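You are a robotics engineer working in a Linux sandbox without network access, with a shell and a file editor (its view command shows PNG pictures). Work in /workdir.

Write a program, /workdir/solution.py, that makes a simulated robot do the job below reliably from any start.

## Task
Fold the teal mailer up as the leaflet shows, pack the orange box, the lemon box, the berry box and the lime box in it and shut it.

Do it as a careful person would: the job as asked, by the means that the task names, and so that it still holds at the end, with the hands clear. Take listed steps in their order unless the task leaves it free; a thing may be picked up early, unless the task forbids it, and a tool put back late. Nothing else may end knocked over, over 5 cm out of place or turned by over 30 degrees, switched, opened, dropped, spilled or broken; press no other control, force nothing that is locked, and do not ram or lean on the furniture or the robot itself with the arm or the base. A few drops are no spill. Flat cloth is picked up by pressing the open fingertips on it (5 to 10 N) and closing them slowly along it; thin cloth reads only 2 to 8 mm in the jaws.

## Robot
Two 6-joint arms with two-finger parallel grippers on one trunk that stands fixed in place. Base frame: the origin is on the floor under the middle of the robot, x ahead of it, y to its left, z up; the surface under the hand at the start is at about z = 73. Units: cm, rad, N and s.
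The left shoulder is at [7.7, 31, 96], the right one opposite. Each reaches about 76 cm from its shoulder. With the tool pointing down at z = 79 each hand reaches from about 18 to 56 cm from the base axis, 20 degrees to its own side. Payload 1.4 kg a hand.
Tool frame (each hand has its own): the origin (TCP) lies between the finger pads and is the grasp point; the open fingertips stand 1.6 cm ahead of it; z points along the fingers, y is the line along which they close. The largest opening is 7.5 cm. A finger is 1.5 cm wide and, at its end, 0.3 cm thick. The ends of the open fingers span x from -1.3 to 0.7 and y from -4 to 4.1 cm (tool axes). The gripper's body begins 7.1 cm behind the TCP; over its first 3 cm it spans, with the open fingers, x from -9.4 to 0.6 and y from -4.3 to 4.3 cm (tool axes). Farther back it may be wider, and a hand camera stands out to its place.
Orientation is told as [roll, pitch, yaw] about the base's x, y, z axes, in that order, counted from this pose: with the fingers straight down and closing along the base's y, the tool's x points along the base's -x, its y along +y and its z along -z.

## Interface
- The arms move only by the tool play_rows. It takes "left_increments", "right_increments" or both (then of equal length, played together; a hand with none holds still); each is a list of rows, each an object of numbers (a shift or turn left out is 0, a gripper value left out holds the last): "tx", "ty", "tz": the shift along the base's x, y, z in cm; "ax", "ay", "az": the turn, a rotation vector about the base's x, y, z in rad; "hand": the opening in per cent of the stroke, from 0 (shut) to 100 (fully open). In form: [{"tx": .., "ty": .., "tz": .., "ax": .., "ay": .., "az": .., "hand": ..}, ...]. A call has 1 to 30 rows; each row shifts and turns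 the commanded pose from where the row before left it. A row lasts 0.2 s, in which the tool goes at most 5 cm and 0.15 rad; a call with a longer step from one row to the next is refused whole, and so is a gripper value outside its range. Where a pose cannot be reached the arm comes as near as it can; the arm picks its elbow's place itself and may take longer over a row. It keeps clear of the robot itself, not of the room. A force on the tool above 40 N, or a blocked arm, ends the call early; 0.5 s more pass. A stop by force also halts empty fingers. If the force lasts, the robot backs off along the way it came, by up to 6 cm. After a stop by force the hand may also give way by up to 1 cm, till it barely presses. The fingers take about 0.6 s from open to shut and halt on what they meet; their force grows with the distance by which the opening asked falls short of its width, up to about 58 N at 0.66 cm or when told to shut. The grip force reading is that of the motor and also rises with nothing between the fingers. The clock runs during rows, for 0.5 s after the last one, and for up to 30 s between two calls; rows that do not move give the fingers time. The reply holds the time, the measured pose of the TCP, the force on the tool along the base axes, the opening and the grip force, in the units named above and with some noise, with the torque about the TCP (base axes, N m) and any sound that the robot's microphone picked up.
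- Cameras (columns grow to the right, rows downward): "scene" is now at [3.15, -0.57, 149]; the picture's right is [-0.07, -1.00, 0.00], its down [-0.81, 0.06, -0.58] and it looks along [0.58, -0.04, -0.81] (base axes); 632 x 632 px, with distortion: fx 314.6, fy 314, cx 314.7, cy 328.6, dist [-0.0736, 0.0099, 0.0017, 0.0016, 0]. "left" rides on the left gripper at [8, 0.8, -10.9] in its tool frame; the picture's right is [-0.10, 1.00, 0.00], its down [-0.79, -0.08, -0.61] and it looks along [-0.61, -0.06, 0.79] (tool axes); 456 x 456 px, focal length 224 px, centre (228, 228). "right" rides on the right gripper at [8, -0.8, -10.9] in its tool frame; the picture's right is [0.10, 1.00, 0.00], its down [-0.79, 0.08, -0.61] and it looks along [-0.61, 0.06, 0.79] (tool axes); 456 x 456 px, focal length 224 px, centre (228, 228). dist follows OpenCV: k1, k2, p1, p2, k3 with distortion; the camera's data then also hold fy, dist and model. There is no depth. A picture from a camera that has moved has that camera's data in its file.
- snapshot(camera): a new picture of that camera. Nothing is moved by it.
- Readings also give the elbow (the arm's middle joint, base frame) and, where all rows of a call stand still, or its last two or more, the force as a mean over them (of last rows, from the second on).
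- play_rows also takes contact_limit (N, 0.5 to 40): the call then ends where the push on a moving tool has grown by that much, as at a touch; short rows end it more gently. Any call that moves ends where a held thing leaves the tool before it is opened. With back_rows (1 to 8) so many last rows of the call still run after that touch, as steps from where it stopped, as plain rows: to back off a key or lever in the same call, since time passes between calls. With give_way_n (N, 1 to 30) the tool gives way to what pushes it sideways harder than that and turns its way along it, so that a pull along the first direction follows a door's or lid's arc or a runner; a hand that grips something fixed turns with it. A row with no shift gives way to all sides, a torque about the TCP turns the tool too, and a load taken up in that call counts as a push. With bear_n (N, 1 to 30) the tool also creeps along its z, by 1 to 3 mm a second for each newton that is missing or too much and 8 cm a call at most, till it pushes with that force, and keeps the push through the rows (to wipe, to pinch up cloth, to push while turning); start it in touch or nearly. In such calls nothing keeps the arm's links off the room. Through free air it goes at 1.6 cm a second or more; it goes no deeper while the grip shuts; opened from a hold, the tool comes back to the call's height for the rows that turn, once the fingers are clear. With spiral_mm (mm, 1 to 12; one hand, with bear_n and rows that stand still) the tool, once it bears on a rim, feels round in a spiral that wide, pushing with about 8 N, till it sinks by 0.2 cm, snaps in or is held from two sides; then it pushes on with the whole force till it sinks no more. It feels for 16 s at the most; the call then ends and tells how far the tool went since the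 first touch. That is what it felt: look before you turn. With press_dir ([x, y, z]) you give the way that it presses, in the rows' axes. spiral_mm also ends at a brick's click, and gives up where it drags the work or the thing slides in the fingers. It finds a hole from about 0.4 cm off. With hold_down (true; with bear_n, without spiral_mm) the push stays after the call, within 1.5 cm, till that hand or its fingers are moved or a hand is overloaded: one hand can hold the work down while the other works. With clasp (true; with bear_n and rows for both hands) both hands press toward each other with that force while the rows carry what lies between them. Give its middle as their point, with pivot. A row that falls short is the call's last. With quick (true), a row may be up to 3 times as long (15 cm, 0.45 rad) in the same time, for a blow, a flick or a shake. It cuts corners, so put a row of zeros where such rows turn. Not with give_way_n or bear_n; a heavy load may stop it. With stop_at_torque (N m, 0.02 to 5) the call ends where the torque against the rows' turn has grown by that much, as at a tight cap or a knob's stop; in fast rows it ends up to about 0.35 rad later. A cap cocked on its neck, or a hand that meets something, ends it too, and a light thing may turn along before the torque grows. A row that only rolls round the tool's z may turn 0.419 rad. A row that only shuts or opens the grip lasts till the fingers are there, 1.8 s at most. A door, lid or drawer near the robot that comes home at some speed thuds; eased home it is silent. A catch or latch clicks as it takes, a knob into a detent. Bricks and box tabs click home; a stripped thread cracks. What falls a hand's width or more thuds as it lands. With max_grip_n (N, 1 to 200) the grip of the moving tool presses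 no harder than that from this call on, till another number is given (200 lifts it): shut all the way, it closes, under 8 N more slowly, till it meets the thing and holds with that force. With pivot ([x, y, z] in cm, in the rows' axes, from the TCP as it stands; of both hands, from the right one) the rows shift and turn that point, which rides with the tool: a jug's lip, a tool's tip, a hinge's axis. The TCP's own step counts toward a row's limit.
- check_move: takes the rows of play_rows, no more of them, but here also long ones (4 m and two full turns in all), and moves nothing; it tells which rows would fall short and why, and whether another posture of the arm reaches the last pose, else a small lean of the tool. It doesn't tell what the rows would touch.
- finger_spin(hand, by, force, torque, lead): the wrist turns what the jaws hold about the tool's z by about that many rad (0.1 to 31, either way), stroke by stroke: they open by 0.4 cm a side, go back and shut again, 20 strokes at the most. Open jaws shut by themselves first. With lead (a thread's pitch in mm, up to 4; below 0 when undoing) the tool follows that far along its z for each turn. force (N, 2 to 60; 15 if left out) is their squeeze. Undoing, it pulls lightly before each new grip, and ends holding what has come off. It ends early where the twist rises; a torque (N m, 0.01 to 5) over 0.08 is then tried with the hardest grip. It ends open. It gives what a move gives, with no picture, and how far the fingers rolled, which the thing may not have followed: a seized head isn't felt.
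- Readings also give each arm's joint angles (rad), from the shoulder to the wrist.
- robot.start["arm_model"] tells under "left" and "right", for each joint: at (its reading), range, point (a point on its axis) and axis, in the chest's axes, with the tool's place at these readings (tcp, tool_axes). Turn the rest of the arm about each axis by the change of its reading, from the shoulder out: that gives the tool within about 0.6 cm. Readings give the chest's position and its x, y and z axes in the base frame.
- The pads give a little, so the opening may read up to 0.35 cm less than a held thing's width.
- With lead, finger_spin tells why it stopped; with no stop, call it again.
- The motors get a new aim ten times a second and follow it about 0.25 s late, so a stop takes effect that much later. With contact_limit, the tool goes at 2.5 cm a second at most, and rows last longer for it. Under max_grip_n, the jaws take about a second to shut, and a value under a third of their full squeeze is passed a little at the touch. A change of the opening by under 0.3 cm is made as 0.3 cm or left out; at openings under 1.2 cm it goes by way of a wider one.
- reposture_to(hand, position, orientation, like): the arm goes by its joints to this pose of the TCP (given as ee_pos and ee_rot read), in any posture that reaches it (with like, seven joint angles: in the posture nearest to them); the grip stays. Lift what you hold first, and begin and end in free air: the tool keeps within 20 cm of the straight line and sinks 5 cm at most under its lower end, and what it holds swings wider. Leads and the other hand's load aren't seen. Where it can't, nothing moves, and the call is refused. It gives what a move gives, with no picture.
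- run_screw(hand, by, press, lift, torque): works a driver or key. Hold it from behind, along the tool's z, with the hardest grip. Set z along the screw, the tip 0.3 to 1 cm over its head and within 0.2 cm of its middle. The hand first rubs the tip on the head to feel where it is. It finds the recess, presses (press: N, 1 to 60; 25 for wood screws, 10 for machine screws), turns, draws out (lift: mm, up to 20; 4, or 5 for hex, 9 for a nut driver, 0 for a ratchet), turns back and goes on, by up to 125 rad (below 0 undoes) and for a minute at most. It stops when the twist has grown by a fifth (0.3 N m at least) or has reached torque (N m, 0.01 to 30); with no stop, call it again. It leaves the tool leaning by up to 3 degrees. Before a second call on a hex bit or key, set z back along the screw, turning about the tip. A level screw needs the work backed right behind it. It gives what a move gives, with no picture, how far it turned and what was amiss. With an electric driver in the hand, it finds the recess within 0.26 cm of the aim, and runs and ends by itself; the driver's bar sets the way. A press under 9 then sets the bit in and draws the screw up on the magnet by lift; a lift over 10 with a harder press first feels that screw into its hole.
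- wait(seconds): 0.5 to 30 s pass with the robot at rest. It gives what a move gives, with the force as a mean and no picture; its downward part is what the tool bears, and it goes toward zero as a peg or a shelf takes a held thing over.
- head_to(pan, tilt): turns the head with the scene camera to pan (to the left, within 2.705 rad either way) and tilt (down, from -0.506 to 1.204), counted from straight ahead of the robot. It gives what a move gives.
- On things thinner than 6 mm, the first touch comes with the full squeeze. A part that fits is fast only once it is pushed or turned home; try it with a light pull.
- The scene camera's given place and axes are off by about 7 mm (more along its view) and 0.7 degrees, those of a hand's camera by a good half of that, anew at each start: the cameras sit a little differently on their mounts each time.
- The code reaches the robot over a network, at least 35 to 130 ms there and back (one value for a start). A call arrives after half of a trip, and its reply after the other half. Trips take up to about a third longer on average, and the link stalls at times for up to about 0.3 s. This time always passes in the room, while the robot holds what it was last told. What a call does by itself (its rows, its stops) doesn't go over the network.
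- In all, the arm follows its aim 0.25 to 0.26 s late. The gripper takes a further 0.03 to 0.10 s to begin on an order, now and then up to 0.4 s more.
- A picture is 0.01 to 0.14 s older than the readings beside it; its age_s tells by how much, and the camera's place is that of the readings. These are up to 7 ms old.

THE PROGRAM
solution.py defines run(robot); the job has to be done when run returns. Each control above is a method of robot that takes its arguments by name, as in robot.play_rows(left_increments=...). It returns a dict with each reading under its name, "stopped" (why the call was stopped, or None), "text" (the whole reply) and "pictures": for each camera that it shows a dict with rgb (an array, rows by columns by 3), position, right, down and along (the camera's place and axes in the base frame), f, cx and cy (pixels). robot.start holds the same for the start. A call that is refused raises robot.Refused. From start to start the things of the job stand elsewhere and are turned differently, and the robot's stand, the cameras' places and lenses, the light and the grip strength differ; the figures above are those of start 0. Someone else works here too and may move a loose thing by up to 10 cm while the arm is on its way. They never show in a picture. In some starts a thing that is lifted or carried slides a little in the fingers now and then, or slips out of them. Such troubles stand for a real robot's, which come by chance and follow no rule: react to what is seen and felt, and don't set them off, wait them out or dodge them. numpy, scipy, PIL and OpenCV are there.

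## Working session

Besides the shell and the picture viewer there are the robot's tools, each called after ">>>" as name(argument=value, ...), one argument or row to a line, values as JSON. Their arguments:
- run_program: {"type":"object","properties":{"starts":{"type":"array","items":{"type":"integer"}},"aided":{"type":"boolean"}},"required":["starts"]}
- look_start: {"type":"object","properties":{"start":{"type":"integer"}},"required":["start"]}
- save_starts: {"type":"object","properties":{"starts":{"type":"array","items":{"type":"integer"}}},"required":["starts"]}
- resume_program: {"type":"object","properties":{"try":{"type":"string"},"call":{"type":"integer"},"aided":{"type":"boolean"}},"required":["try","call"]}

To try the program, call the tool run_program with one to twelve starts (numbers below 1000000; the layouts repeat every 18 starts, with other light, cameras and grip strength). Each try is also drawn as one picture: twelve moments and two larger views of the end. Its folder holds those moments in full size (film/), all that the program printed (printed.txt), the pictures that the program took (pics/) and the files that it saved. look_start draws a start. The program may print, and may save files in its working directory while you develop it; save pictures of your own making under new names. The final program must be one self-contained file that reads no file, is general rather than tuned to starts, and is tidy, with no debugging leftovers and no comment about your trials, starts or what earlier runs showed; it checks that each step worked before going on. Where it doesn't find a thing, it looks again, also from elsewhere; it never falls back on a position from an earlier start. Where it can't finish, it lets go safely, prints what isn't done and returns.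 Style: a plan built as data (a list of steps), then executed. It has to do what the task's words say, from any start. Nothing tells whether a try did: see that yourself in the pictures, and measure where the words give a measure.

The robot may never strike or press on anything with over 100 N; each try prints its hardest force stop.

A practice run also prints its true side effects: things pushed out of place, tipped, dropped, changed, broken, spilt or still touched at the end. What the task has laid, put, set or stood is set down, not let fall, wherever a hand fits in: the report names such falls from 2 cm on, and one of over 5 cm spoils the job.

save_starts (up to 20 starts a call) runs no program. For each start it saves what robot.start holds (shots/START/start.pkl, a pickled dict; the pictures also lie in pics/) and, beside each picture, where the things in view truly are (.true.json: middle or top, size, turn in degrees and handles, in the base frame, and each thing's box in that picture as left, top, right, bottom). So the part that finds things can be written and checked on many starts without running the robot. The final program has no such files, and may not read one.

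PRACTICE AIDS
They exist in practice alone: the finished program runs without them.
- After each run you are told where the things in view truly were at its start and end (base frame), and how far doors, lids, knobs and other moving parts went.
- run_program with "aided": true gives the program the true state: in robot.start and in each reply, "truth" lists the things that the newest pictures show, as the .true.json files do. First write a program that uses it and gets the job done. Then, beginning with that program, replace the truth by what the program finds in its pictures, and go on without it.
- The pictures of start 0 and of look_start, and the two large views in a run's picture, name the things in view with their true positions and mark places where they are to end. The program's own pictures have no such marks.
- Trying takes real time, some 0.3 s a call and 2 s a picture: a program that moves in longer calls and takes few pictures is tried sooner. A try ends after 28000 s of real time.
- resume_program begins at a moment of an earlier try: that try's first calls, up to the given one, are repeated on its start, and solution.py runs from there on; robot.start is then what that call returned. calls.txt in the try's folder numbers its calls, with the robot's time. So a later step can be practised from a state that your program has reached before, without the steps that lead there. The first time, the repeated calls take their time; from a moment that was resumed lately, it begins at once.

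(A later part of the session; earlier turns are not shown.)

View /workdir/pics/all0.png

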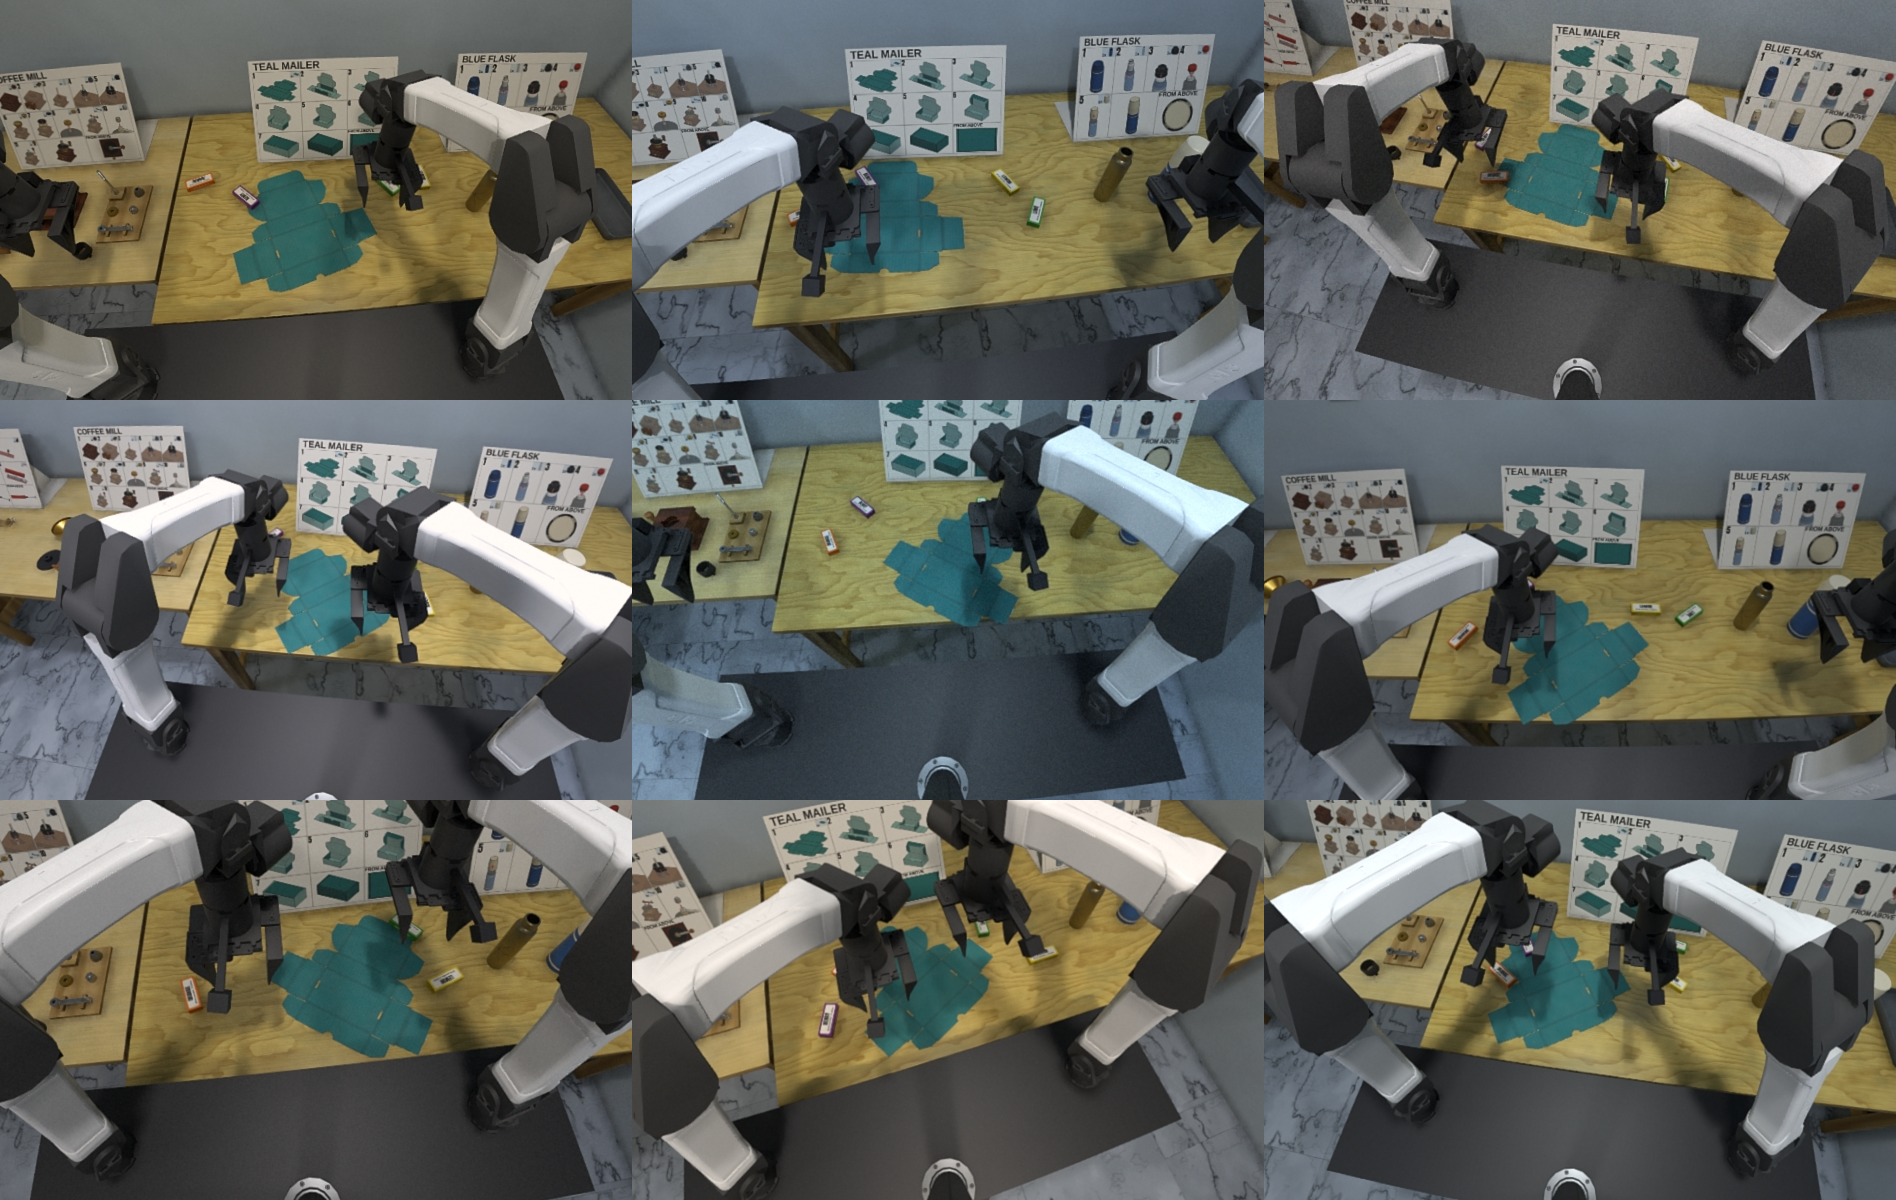

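View /workdir/pics/all1.png

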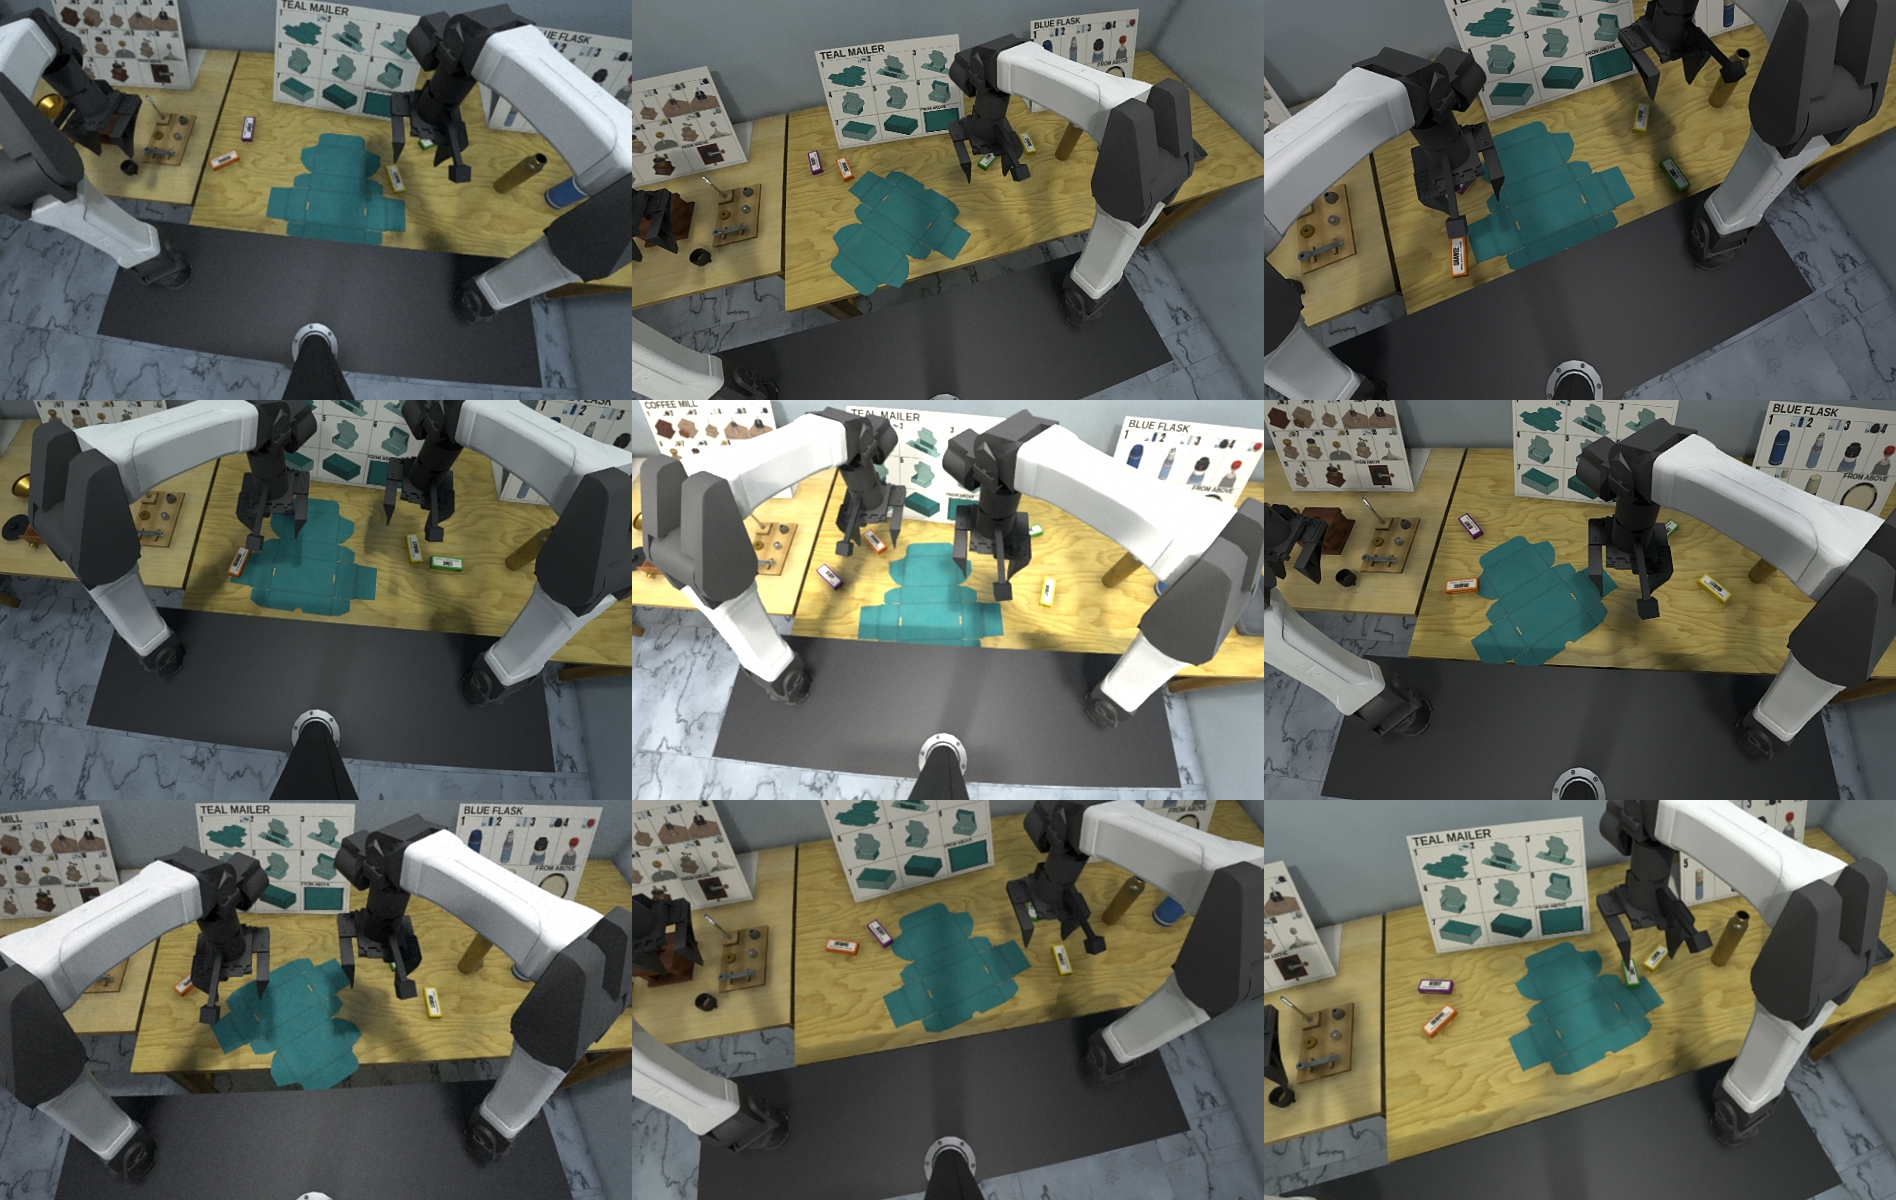

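```bash
mkdir -p /workdir/dev && cd /workdir && cat > solution.py <<'EOF'
import numpy as np, time
from scipy.spatial.transform import Rotation as Rot
R0=np.diag([-1.,1,-1])
def rpy(r): return Rot.from_euler('xyz',r).as_matrix()@R0
def run(robot):
    st=robot.start
    cmd={h:[np.array(st[h+'_ee_pos']),rpy(st[h+'_ee_rot'])] for h in('left','right')}
    def go(h,p,R,hand=None,v=3.0,w=0.12,**kw):
        p=np.array(p,float); d=p-cmd[h][0]; rv=Rot.from_matrix(R@cmd[h][1].T).as_rotvec()
        n=int(max(1,np.ceil(np.linalg.norm(d)/v),np.ceil(np.linalg.norm(rv)/w)))
        row=dict(zip(['tx','ty','tz','ax','ay','az'],map(float,np.r_[d,rv]/n)))
        if hand is not None: row['hand']=hand
        r=robot.play_rows(**{h+'_increments':[row]*n},**kw)
        cmd[h]=[p,R]
        print('GO',h,p,np.round(Rot.from_matrix(R@R0).as_euler('xyz'),3),'->',r[h+'_ee_pos'],r[h+'_ee_rot'],r[h+'_contact_force'],r['stopped'],list(r['pictures']))
        return r
    r=go('right',[35,-17,100],rpy([0,0,0])); print(r['text']); print(r.keys())
    r=go('right',[50,-3,98],rpy([0,-0.9,0]))
    r=robot.snapshot(camera='right'); print(r['text'])
    robot.snapshot(camera='scene')
    for y in (11,0,-11):
        for z in (99,89):
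            go('right',[66,y,z],rpy([0,-1.05,0]))
            robot.snapshot(camera='right')
    go('right',[45,-3,98],rpy([0,-0.5,0]))
    go('right',[40,-1,92],rpy([0,0.2,0]))
    robot.snapshot(camera='right')
    go('right',[40,-1,92],rpy([0,0.2,0]),hand=0)
    robot.wait(seconds=1)
    robot.snapshot(camera='right')
    go('right',[35,-35,100],rpy([0,0,0]))
    robot.snapshot(camera='scene')
    print(robot.check_move(right_increments=[{'tx':30}])['text'])
EOF
```

```text
(no output)
```

>>> run_program(
  starts=[0],
  aided=true,
)

```text
start 0: the program ran to its end; ended at 24 s after 25 calls; force stops 0; side effects: none; picture: runs/002_start0/film.png
truly, at the start (base frame, cm): teal mailer middle [37.1, -0.8, 73.1], turned -73.0 degrees; orange box middle [58.7, 29.6, 73.9], turned -70.0 degrees; teal mailer inside top [37.4, -0.7, 73.2], turned -73.0 degrees; lemon box middle [55.3, -36.3, 73.9], turned -177.0 degrees; berry box middle [52.1, 15.4, 74.1], turned 45.0 degrees; lime box middle [53.8, -25.6, 73.9], turned -147.0 degrees; teal mailer right front ear middle [33.1, -12.6, 73.1], turned to -0.0 degrees (shut 90.0, open 0.0); teal mailer right inner wall middle [41.8, -16.3, 73.1], turned to -0.0 degrees (shut 90.0, open 0.0); teal mailer right wall top middle [41.1, -13.7, 73.1], turned to -0.0 degrees (shut 90.0, open 0.0); teal mailer right outer wall middle [40.2, -11.1, 73.1], turned to -0.0 degrees (shut 90.0, open 0.0); teal mailer right back ear middle [47.0, -8.3, 73.1], turned to 0.0 degrees (shut 90.0, open 0.0); teal mailer front wall middle [30.0, -2.9, 73.1], turned to -0.0 degrees (shut 90.0, open 0.0); teal mailer back wall middle [44.1, 1.4, 73.1], turned to -0.0 degrees (shut 90.0, open 0.0); mill crank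 middle [44.0, 50.3, 76.1], turned -90.0 degrees; teal mailer right lid wing middle [54.0, -5.3, 73.1], turned to 0.0 degrees (shut 90.0, open 0.0); ring burr middle [38.5, 58.5, 74.3], turned -120.0 degrees
truly, at the end (base frame, cm): teal mailer middle [37.1, -0.8, 73.1], turned -73.0 degrees; orange box middle [58.7, 29.6, 73.9], turned -70.0 degrees; teal mailer inside top [37.4, -0.7, 73.2], turned -73.0 degrees; lemon box middle [55.3, -36.3, 73.9], turned -177.0 degrees; berry box middle [52.1, 15.4, 74.1], turned 45.0 degrees; lime box middle [53.8, -25.6, 73.9], turned -147.0 degrees; cracked liner middle [44.5, -49.0, 81.7], turned 90.0 degrees; flask cup middle [42.5, -65.0, 89.6], turned -90.0 degrees; mill crank middle [44.0, 50.3, 76.1], turned -90.0 degrees; ring burr middle [38.5, 58.5, 74.3], turned -120.0 degrees; domed thumb nut middle [50.0, 47.0, 75.0], turned 90.0 degrees; flask casing middle [42.5, -65.0, 80.5], turned -90.0 degrees; setting wheel middle [50.0, 53.3, 74.4], turned 90.0 degrees; parts board middle [50.0, 50.0, 74.1], turned -90.0 degrees; mill spindle middle [56.0, 53.5, 80.0], turned 90.0 degrees; teal mailer right inner wall middle [41.8, -16.3, 73.1], turned to -0.0 degrees (shut 90.0, open 0.0)
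truly, parts that move: teal mailer right front ear turns from 90 (shut) to 0 (open) degrees: -0 at the start, -0 to -0 on the way, -0 at the end; teal mailer right inner wall turns from 90 (shut) to 0 (open) degrees: -0 at the start, -0 to -0 on the way, -0 at the end; teal mailer right wall top turns from 90 (shut) to 0 (open) degrees: -0 at the start, -0 to -0 on the way, -0 at the end; teal mailer right outer wall turns from 90 (shut) to 0 (open) degrees: -0 at the start, -0 to -0 on the way, -0 at the end; teal mailer right back ear turns from 90 (shut) to 0 (open) degrees: 0 at the start, 0 to 0 on the way, 0 at the end; teal mailer front wall turns from 90 (shut) to 0 (open) degrees: -0 at the start, -0 to -0 on the way, -0 at the end; teal mailer back wall turns from 90 (shut) to 0 (open) degrees: -0 at the start, -0 to -0 on the way, -0 at the end; teal mailer right lid wing turns from 90 (shut) to 0 (open) degrees: 0 at the start, 0 to 0 on the way, 0 at the end
nt angles: [-0.525, 0.086, 0.0, 1.672, 1.379, 1.585, -0.522]
left_elbow: [9.69, 32.11, 122.29]
right_ee_pos: [34.89, -17.12, 99.28]
right_ee_rot: [-0.003, 0.019, 0.0]
right_contact_force: [-2.0, -1.5, -2.6]
right_wrist_torque: [0.05, -0.03, -0.01]
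right_opening: 7.5
right_gripper_force: 0.1
right_joint angles: [0.368, 0.351, 0.0, 1.363, 1.447, 1.567, 0.368]
right_elbow: [16.29, -25.99, 120.8]
right joints allow a turn about the tool's z of: [1.745, -2.443]
chest position: [-0.01, 0.02, 95.98]
chest axes: [[1.0, 0.0, 0.0], [0.0, 1.0, 0.0], [0.0, 0.0, 1.0]]
head pan, tilt: [-0.073, 0.946]
dict_keys(['stopped', 'text', 'time_s', 'left_ee_pos', 'left_ee_rot', 'left_contact_force', 'left_wrist_torque', 'left_opening', 'left_gripper_force', 'left_joint angles', 'left_elbow', 'right_ee_pos', 'right_ee_rot', 'right_contact_force', 'right_wrist_torque', 'right_opening', 'right_gripper_force', 'right_joint angles', 'right_elbow', "right joints allow a turn about the tool's z of", 'chest position', 'chest axes', 'head pan, tilt', 'truth', 'pictures'])
GO right [50. -3. 98.] [ 0.  -0.9  0. ] -> [50.01, -3.01, 98.8] [0.019, -0.902, -0.021] [-0.7, 0.2, 0.9] None []
taken
GO right [66. 11. 99.] [ 0.   -1.05  0.  ] -> [59.75, 5.54, 98.85] [0.026, -0.995, -0.023] [-0.6, -1.0, 0.2] None []
GO right [66. 11. 89.] [ 0.   -1.05  0.  ] -> [59.75, 5.53, 88.29] [0.005, -0.988, -0.007] [2.8, 3.1, -0.3] None []
GO right [66.  0. 99.] [ 0.   -1.05  0.  ] -> [59.95, -5.02, 98.17] [0.007, -0.998, -0.009] [4.7, 2.4, 1.5] None []
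GO right [66.  0. 89.] [ 0.   -1.05  0.  ] -> [59.73, -5.3, 89.37] [0.01, -1.002, -0.014] [-0.3, 0.9, 0.7] None []
GO right [ 66. -11.  99.] [ 0.   -1.05  0.  ] -> [59.81, -16.26, 97.77] [-0.002, -0.988, -0.004] [0.0, 0.4, -0.9] None []
GO right [ 66. -11.  89.] [ 0.   -1.05  0.  ] -> [59.9, -16.33, 89.35] [0.01, -1.003, -0.014] [1.0, 1.2, 1.8] None []
GO right [45. -3. 98.] [ 0.  -0.5  0. ] -> [38.82, -8.74, 96.67] [-0.017, -0.434, 0.007] [-0.7, -0.2, -2.4] None []
GO right [40. -1. 92.] [0.  0.2 0. ] -> [33.74, -6.49, 91.72] [-0.003, 0.243, -0.003] [-4.0, -2.6, -1.9] None []
GO right [40. -1. 92.] [0.  0.2 0. ] -> [33.82, -6.47, 91.64] [-0.003, 0.248, -0.004] [-2.0, -1.0, -0.4] None []
GO right [ 35. -35. 100.] [0. 0. 0.] -> [28.87, -40.29, 99.17] [0.005, 0.064, -0.005] [-0.4, 0.0, -1.3] None []
right hand would fall short: row 1 (row 1: joint 4 at its end (1 is at the shoulder); short by 21.1 cm and 0.0 rad; no clear posture reaches the last pose from here)
```

```bash
cd /workdir && ls runs/002_start0 runs/002_start0/pics runs/002_start0/film; cat runs/002_start0/calls.txt | head -30; head -30 runs/002_start0/printed.txt; python3 -c "
from PIL import Image
import glob
fs=sorted(glob.glob('runs/002_start0/pics/*right.png'))
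print(fs)
W=Image.new('RGB',(456*4,456*2))
for i,f in enumerate(fs[1:9]):
    W.paste(Image.open(f).rotate(180),((i%4)*456,(i//4)*456))
W.save('pics/a.png')
"
```

```text
runs/002_start0:
calls.txt
film
film.png
pics
printed.txt
solution.py

runs/002_start0/film:
00_0s.png
01_4s.png
02_4s.png
03_9s.png
04_9s.png
05_16s.png
06_16s.png
07_24s.png
08_24s.png
09_24s.png
10_24s.png
11_24s.png

runs/002_start0/pics:
000_left.json
000_left.png
000_right.json
000_right.png
000_scene.json
000_scene.png
003_right.json
003_right.png
004_scene.json
004_scene.png
006_right.json
006_right.png
008_right.json
008_right.png
011_right.json
011_right.png
013_right.json
013_right.png
015_right.json
015_right.png
017_right.json
017_right.png
021_right.json
021_right.png
024_right.json
024_right.png
027_scene.json
027_scene.png
1 1.1 s play_rows
2 3.4 s play_rows
3 3.5 s snapshot
4 3.6 s snapshot
5 5.4 s play_rows
6 5.5 s snapshot
7 7.0 s play_rows
8 7.1 s snapshot
9 8.7 s play_rows
10 8.8 s snapshot
11 10.2 s play_rows
12 10.3 s snapshot
13 12.0 s play_rows
14 12.1 s snapshot
15 13.5 s play_rows
16 13.6 s snapshot
17 16.1 s play_rows
18 18.0 s play_rows
19 18.1 s snapshot
20 19.3 s play_rows
21 20.9 s wait
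22 21.0 s snapshot
23 24.1 s play_rows
24 24.2 s snapshot
25 24.3 s check_move
GO right [ 35. -17. 100.] [0. 0. 0.] -> [34.89, -17.12, 99.28] [-0.003, 0.019, 0.0] [-2.0, -1.5, -2.6] None []
time_s: 1.1
left_ee_pos: [27.08, 44.99, 99.62]
left_ee_rot: [0.014, 0.002, 0.004]
left_contact_force: [-0.1, 0.4, 0.4]
left_wrist_torque: [0.0, -0.02, -0.01]
left_opening: 7.5
left_gripper_force: 0.0
left_joint angles: [-0.525, 0.086, 0.0, 1.672, 1.379, 1.585, -0.522]
left_elbow: [9.69, 32.11, 122.29]
right_ee_pos: [34.89, -17.12, 99.28]
right_ee_rot: [-0.003, 0.019, 0.0]
right_contact_force: [-2.0, -1.5, -2.6]
right_wrist_torque: [0.05, -0.03, -0.01]
right_opening: 7.5
right_gripper_force: 0.1
right_joint angles: [0.368, 0.351, 0.0, 1.363, 1.447, 1.567, 0.368]
right_elbow: [16.29, -25.99, 120.8]
right joints allow a turn about the tool's z of: [1.745, -2.443]
chest position: [-0.01, 0.02, 95.98]
chest axes: [[1.0, 0.0, 0.0], [0.0, 1.0, 0.0], [0.0, 0.0, 1.0]]
head pan, tilt: [-0.073, 0.946]
dict_keys(['stopped', 'text', 'time_s', 'left_ee_pos', 'left_ee_rot', 'left_contact_force', 'left_wrist_torque', 'left_opening', 'left_gripper_force', 'left_joint angles', 'left_elbow', 'right_ee_pos', 'right_ee_rot', 'right_contact_force', 'right_wrist_torque', 'right_opening', 'right_gripper_force', 'right_joint angles', 'right_elbow', "right joints allow a turn about the tool's z of", 'chest position', 'chest axes', 'head pan, tilt', 'truth', 'pictures'])
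GO right [50. -3. 98.] [ 0.  -0.9  0. ] -> [50.01, -3.01, 98.8] [0.019, -0.902, -0.021] [-0.7, 0.2, 0.9] None []
taken
GO right [66. 11. 99.] [ 0.   -1.05  0.  ] -> [59.75, 5.54, 98.85] [0.026, -0.995, -0.023] [-0.6, -1.0, 0.2] None []
GO right [66. 11. 89.] [ 0.   -1.05  0.  ] -> [59.75, 5.53, 88.29] [0.005, -0.988, -0.007] [2.8, 3.1, -0.3] None []
GO right [66.  0. 99.] [ 0.   -1.05  0.  ] -> [59.95, -5.02, 98.17] [0.007, -0.998, -0.009] [4.7, 2.4, 1.5] None []
GO right [66.  0. 89.] [ 0.   -1.05  0.  ] -> [59.73, -5.3, 89.37] [0.01, -1.002, -0.014] [-0.3, 0.9, 0.7] None []
GO right [ 66. -11.  99.] [ 0.   -1.05  0.  ] -> [59.81, -16.26, 97.77] [-0.002, -0.988, -0.004] [0.0, 0.4, -0.9] None []
['runs/002_start0/pics/000_right.png', 'runs/002_start0/pics/003_right.png', 'runs/002_start0/pics/006_right.png', 'runs/002_start0/pics/008_right.png', 'runs/002_start0/pics/011_right.png', 'runs/002_start0/pics/013_right.png', 'runs/002_start0/pics/015_right.png', 'runs/002_start0/pics/017_right.png', 'runs/002_start0/pics/021_right.png', 'runs/002_start0/pics/024_right.png']
```

View /workdir/pics/a.png

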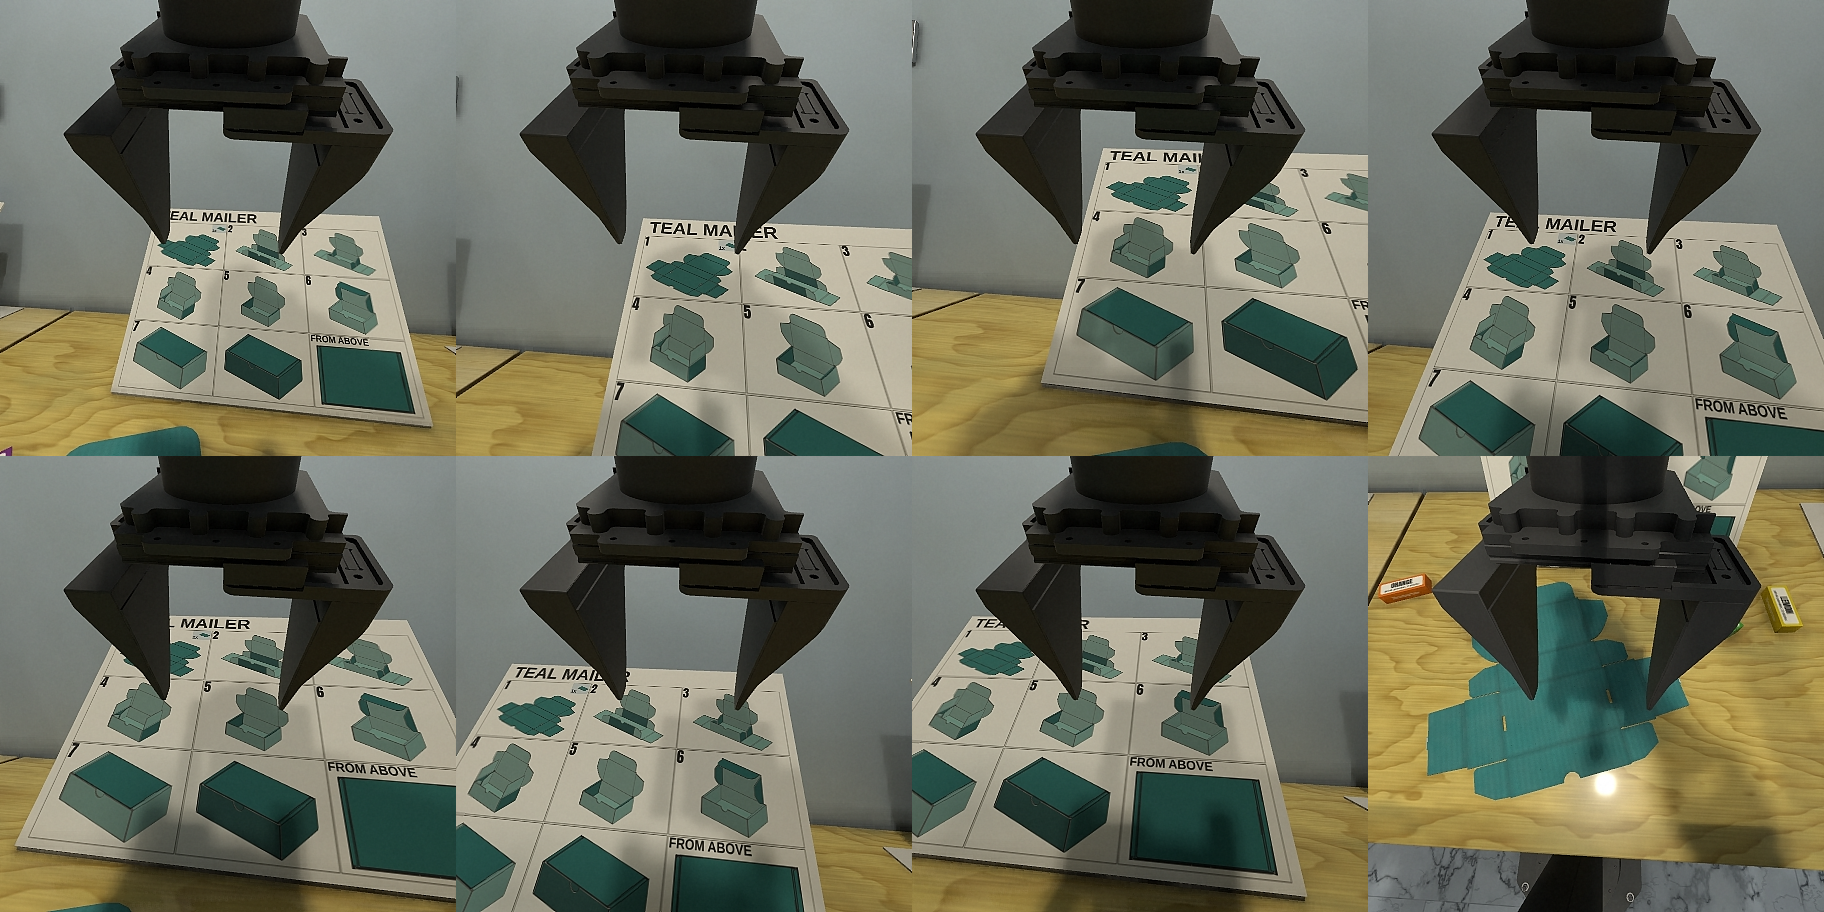

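View /workdir/runs/002_start0/film.png

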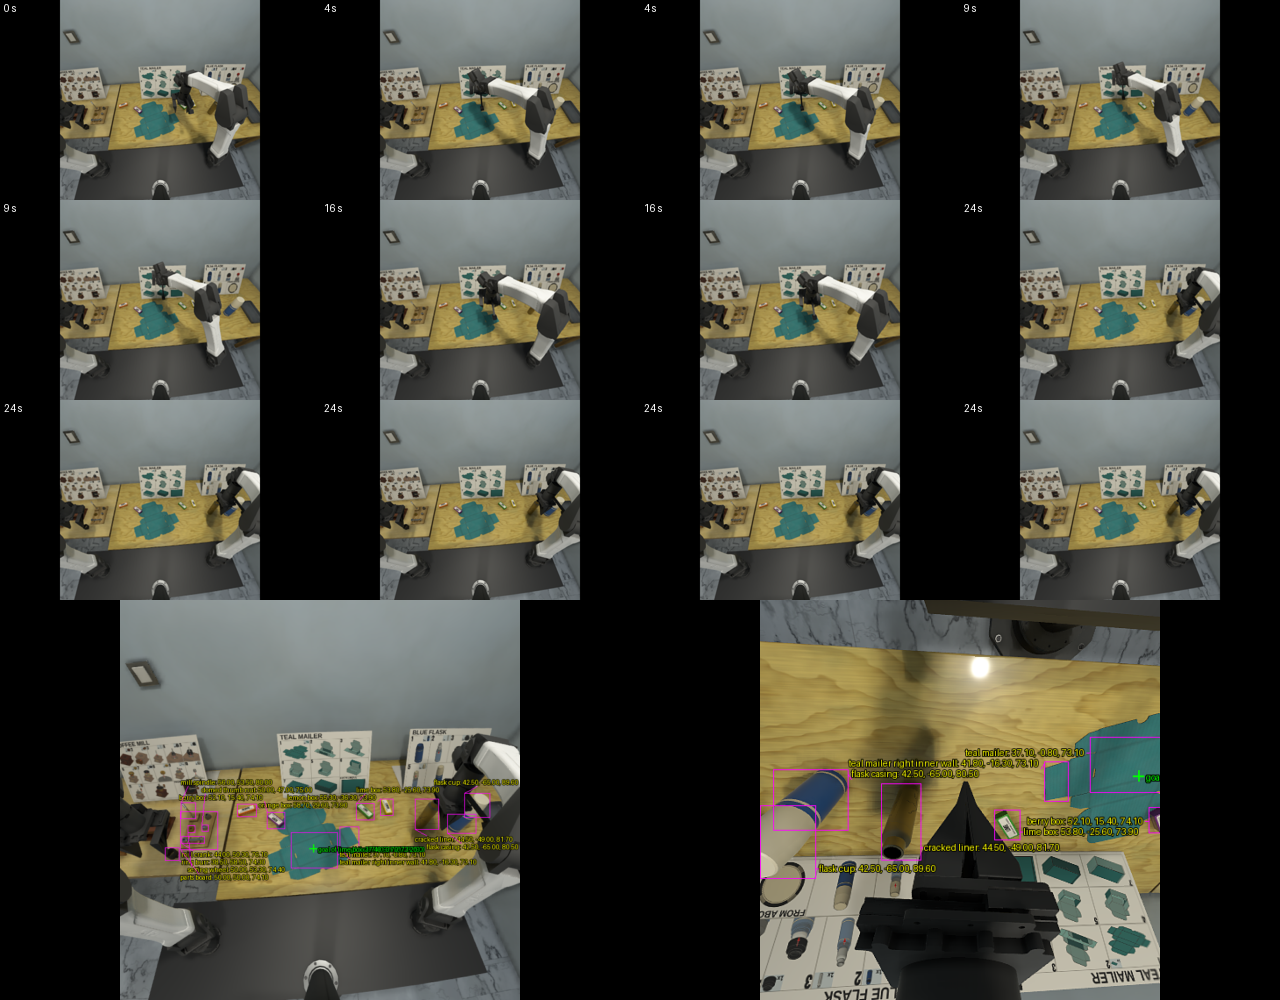

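```bash
cd /workdir && cat > solution.py <<'EOF'
import numpy as np, time
from scipy.spatial.transform import Rotation as Rot
R0=np.diag([-1.,1,-1])
def rpy(r): return Rot.from_euler('xyz',r).as_matrix()@R0
def run(robot):
    st=robot.start
    cmd={h:[np.array(st[h+'_ee_pos']),rpy(st[h+'_ee_rot'])] for h in('left','right')}
    def go(h,p,R,hand=None,v=3.0,w=0.12,**kw):
        p=np.array(p,float); d=p-cmd[h][0]; rv=Rot.from_matrix(R@cmd[h][1].T).as_rotvec()
        n=int(max(1,np.ceil(np.linalg.norm(d)/v),np.ceil(np.linalg.norm(rv)/w)))
        row=dict(zip(['tx','ty','tz','ax','ay','az'],map(float,np.r_[d,rv]/n)))
        if hand is not None: row['hand']=hand
        r=robot.play_rows(**{h+'_increments':[row]*n},**kw)
        cmd[h]=[p,R]
        print('GO',h,p,np.round(Rot.from_matrix(R@R0).as_euler('xyz'),3),'->',r[h+'_ee_pos'],r[h+'_ee_rot'],r[h+'_contact_force'],r['stopped'],list(r['pictures']))
        return r
    go('left',[25,40,102],rpy([0,0,0]))
    r=go('right',[50,-3,102],rpy([0,-0.9,0]))
    for y in (4,-8,-18):
        for x,z in ((62,102),(59,92)):
            go('right',[x,y,z],rpy([0,-1.15,0]))
            robot.snapshot(camera='right')
    go('right',[45,-3,98],rpy([0,-0.5,0]))
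    for x,y in ((42,-3),(30,-3),(28,-12),(28,6)):
        go('right',[x+8,y,89],rpy([0,0.0,0]))
        robot.snapshot(camera='right')
    go('right',[30,-35,102],rpy([0,0,0]))
    robot.snapshot(camera='scene')
    print(robot.wait(seconds=0.5)['truth'])
EOF
```

```text
(no output)
```

>>> run_program(
  starts=[9],
  aided=true,
)

```text
start 9: the program ran to its end; ended at 27 s after 26 calls; force stops 0; side effects: none; picture: runs/003_start9/film.png
truly, at the start (base frame, cm): teal mailer middle [28.0, -2.5, 73.1], turned -90.0 degrees; orange box middle [39.0, 30.8, 73.9], turned 124.0 degrees; teal mailer inside top [28.4, -2.5, 73.2], turned -90.0 degrees; lemon box middle [38.3, -18.2, 73.9], turned -162.0 degrees; berry box middle [50.4, 26.1, 73.9], turned -176.0 degrees; lime box middle [52.3, -29.6, 73.9], turned 120.0 degrees; mill crank middle [39.0, 50.3, 76.1], turned -90.0 degrees; ring burr middle [33.5, 58.5, 74.3], turned -120.0 degrees; teal mailer right wall top middle [28.0, -16.0, 73.1], turned to -0.0 degrees (shut 90.0, open 0.0); teal mailer right outer wall middle [28.0, -13.3, 73.1], turned to -0.0 degrees (shut 90.0, open 0.0); teal mailer right inner wall middle [28.0, -18.7, 73.1], turned to -0.0 degrees (shut 90.0, open 0.0); teal mailer right back ear middle [35.2, -12.6, 73.1], turned to 0.0 degrees (shut 90.0, open 0.0); teal mailer right front ear middle [20.8, -12.6, 73.1], turned to -0.0 degrees (shut 90.0, open 0.0); domed thumb nut middle [45.0, 47.0, 75.0], turned 90.0 degrees; setting wheel middle [45.0, 53.3, 74.4], turned 90.0 degrees; parts board middle [45.0, 50.0, 74.1], turned -90.0 degrees
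truly, at the end (base frame, cm): teal mailer middle [28.0, -2.5, 73.1], turned -90.0 degrees; orange box middle [39.0, 30.8, 73.9], turned 124.0 degrees; teal mailer inside top [28.4, -2.5, 73.2], turned -90.0 degrees; lemon box middle [38.3, -18.2, 73.9], turned -162.0 degrees; berry box middle [50.4, 26.1, 73.9], turned -176.0 degrees; lime box middle [52.3, -29.6, 73.9], turned 120.0 degrees; cracked liner middle [39.5, -49.0, 81.7], turned 90.0 degrees; mill crank middle [39.0, 50.3, 76.1], turned -90.0 degrees; domed thumb nut middle [45.0, 47.0, 75.0], turned 90.0 degrees; ring burr middle [33.5, 58.5, 74.3], turned -120.0 degrees; flask cup middle [37.5, -65.0, 89.6], turned -90.0 degrees; parts board middle [45.0, 50.0, 74.1], turned -90.0 degrees; teal mailer right inner wall middle [28.0, -18.7, 73.1], turned to -0.0 degrees (shut 90.0, open 0.0); setting wheel middle [45.0, 53.3, 74.4], turned 90.0 degrees; mill spindle middle [51.0, 53.5, 80.0], turned 90.0 degrees; teal mailer right wall top middle [28.0, -16.0, 73.1], turned to -0.0 degrees (shut 90.0, open 0.0)
truly, parts that move: teal mailer right wall top turns from 90 (shut) to 0 (open) degrees: -0 at the start, -0 to -0 on the way, -0 at the end; teal mailer right outer wall turns from 90 (shut) to 0 (open) degrees: -0 at the start, -0 to -0 on the way, -0 at the end; teal mailer right inner wall turns from 90 (shut) to 0 (open) degrees: -0 at the start, -0 to -0 on the way, -0 at the end; teal mailer right back ear turns from 90 (shut) to 0 (open) degrees: 0 at the start, 0 to 0 on the way, 0 at the end; teal mailer right front ear turns from 90 (shut) to 0 (open) degrees: -0 at the start, -0 to -0 on the way, -0 at the end; teal mailer right lid wing turns from 90 (shut) to 0 (open) degrees: 0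 at the start, 0 to 0 on the way, 0 at the end; teal mailer back wall turns from 90 (shut) to 0 (open) degrees: -0 at the start, -0 to -0 on the way, -0 at the end; teal mailer front wall turns from 90 (shut) to 0 (open) degrees: 0 at the start, 0 to 0 on the way, 0 at the end
.011, -0.215, -0.002] [1.9, 2.0, 0.7] None []
GO right [36.  6. 89.] [0. 0. 0.] -> [33.6, 5.94, 93.46] [0.009, -0.22, 0.002] [-3.5, -4.8, -1.6] None []
GO right [ 30. -35. 102.] [0. 0. 0.] -> [27.68, -34.88, 105.59] [-0.005, -0.211, -0.004] [-1.1, -0.1, -2.3] None []
[{'name': 'teal mailer', 'centre': [28.0, -2.5, 73.1], 'size': [16.5, 9.8, 0.2], 'yaw': -90.0, 'tilt': 0, 'foot_top_z': [73.0, 73.2]}, {'name': 'orange box', 'centre': [39.0, 30.8, 73.9], 'size': [8.2, 3.2, 1.8], 'yaw': 124.0, 'tilt': 0, 'foot_top_z': [73.0, 74.8]}, {'name': 'teal mailer inside', 'top': [28.4, -2.5, 73.2], 'size': [12.6, 7.2], 'yaw': -90.0}, {'name': 'lemon box', 'centre': [38.3, -18.2, 73.9], 'size': [8.2, 3.2, 1.8], 'yaw': -162.0, 'tilt': 0, 'foot_top_z': [73.0, 74.8]}, {'name': 'berry box', 'centre': [50.4, 26.1, 73.9], 'size': [8.2, 3.2, 1.8], 'yaw': -176.0, 'tilt': 0, 'foot_top_z': [73.0, 74.8]}, {'name': 'lime box', 'centre': [52.3, -29.6, 73.9], 'size': [8.2, 3.2, 1.8], 'yaw': 120.0, 'tilt': 0, 'foot_top_z': [73.0, 74.8]}, {'name': 'cracked liner', 'centre': [39.5, -49.0, 81.7], 'size': [4.6, 4.6, 17.4], 'yaw': 90.0, 'tilt': 0, 'foot_top_z': [73.0, 90.4]}, {'name': 'mill crank', 'centre': [39.0, 50.3, 76.1], 'size': [9.4, 2.1, 2.3], 'yaw': -90.0, 'tilt': 0, 'foot_top_z': [75.0, 77.3]}, {'name': 'domed thumb nut', 'centre': [45.0, 47.0, 75.0], 'size': [2.1, 2.1, 2.0], 'yaw': 90.0, 'tilt': 0, 'foot_top_z': [74.0, 76.0]}, {'name': 'ring burr', 'centre': [33.5, 58.5, 74.3], 'size': [5.5, 4.2, 2.7], 'yaw': -120.0, 'tilt':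 0, 'foot_top_z': [73.0, 75.7]}, {'name': 'flask cup', 'centre': [37.5, -65.0, 89.6], 'size': [6.5, 6.5, 8.0], 'yaw': -90.0, 'tilt': 0, 'foot_top_z': [85.6, 93.6]}, {'name': 'parts board', 'centre': [45.0, 50.0, 74.1], 'size': [12.0, 18.0, 2.2], 'yaw': -90.0, 'tilt': 0, 'foot_top_z': [73.0, 75.2]}, {'name': 'teal mailer right inner wall', 'centre': [28.0, -18.7, 73.1], 'handles': [[28.0, -20.3, 73.1]], 'moves': 'turns', 'axis': [-1.0, 0.0, 0.0], 'pivot': [28.0, -16.2, 73.1], 'now': -0.0, 'shut_open': [90.0, 0.0]}, {'name': 'setting wheel', 'centre': [45.0, 53.3, 74.4], 'size': [3.0, 3.0, 0.9], 'yaw': 90.0, 'tilt': 0, 'foot_top_z': [74.0, 74.9]}, {'name': 'mill spindle', 'centre': [51.0, 53.5, 80.0], 'size': [1.5, 1.5, 11.2], 'yaw': 90.0, 'tilt': 0, 'foot_top_z': [74.4, 85.6]}, {'name': 'teal mailer right wall top', 'centre': [28.0, -16.0, 73.1], 'moves': 'turns', 'axis': [-1.0, 0.0, 0.0], 'pivot': [28.0, -15.7, 73.1], 'now': -0.0, 'shut_open': [90.0, 0.0]}]
```

```bash
cd /workdir && R=$(ls -d runs/* | tail -1); grep GO $R/printed.txt; python3 -c "
from PIL import Image
import glob
fs=sorted(glob.glob('$R/pics/*right.png'))
print(fs)
W=Image.new('RGB',(684*3,390*2))
for i,f in enumerate(fs[1:7]):
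    W.paste(Image.open(f).rotate(180).crop((0,196,456,456)).resize((684,390),Image.LANCZOS),((i//2)*684,(i%2)*390))
W.save('pics/a.png')
"
```

```text
GO left [ 25.  40. 102.] [0. 0. 0.] -> [25.18, 40.26, 101.74] [0.002, 0.009, 0.0] [0.1, 0.8, 0.3] None []
GO right [ 50.  -3. 102.] [ 0.  -0.9  0. ] -> [49.5, -3.36, 101.95] [0.002, -0.88, -0.004] [-3.3, -2.7, -2.2] None []
GO right [ 62.   4. 102.] [ 0.   -1.15  0.  ] -> [61.61, 3.91, 102.03] [0.01, -1.14, -0.007] [-6.0, -4.2, -2.3] None []
GO right [59.  4. 92.] [ 0.   -1.15  0.  ] -> [59.1, 3.96, 91.55] [-0.024, -1.136, 0.026] [4.5, 3.9, -0.7] None []
GO right [ 62.  -8. 102.] [ 0.   -1.15  0.  ] -> [61.98, -7.86, 100.69] [-0.011, -1.134, 0.003] [-0.1, 0.8, -1.0] None []
GO right [59. -8. 92.] [ 0.   -1.15  0.  ] -> [59.3, -8.09, 93.01] [0.016, -1.161, -0.011] [2.3, 0.8, 0.7] None []
GO right [ 62. -18. 102.] [ 0.   -1.15  0.  ] -> [61.85, -17.8, 100.69] [0.0, -1.136, -0.007] [-0.6, 0.2, -2.0] None []
GO right [ 59. -18.  92.] [ 0.   -1.15  0.  ] -> [59.26, -18.02, 92.9] [0.019, -1.162, -0.017] [1.5, -0.3, 1.6] None []
GO right [45. -3. 98.] [ 0.  -0.5  0. ] -> [45.16, -3.3, 98.31] [-0.003, -0.511, 0.0] [-3.6, -3.6, -2.1] None []
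GO right [50. -3. 89.] [0. 0. 0.] -> [47.71, -2.87, 93.36] [0.002, -0.232, -0.004] [-2.6, -1.0, -0.4] None []
GO right [38. -3. 89.] [0. 0. 0.] -> [35.84, -3.02, 92.42] [-0.005, -0.204, 0.004] [2.8, 2.5, 0.5] None []
GO right [ 36. -12.  89.] [0. 0. 0.] -> [33.81, -11.74, 92.81] [-0.011, -0.215, -0.002] [1.9, 2.0, 0.7] None []
GO right [36.  6. 89.] [0. 0. 0.] -> [33.6, 5.94, 93.46] [0.009, -0.22, 0.002] [-3.5, -4.8, -1.6] None []
GO right [ 30. -35. 102.] [0. 0. 0.] -> [27.68, -34.88, 105.59] [-0.005, -0.211, -0.004] [-1.1, -0.1, -2.3] None []
['runs/003_start9/pics/000_right.png', 'runs/003_start9/pics/005_right.png', 'runs/003_start9/pics/007_right.png', 'runs/003_start9/pics/009_right.png', 'runs/003_start9/pics/012_right.png', 'runs/003_start9/pics/014_right.png', 'runs/003_start9/pics/016_right.png', 'runs/003_start9/pics/020_right.png', 'runs/003_start9/pics/022_right.png', 'runs/003_start9/pics/024_right.png', 'runs/003_start9/pics/027_right.png']
```

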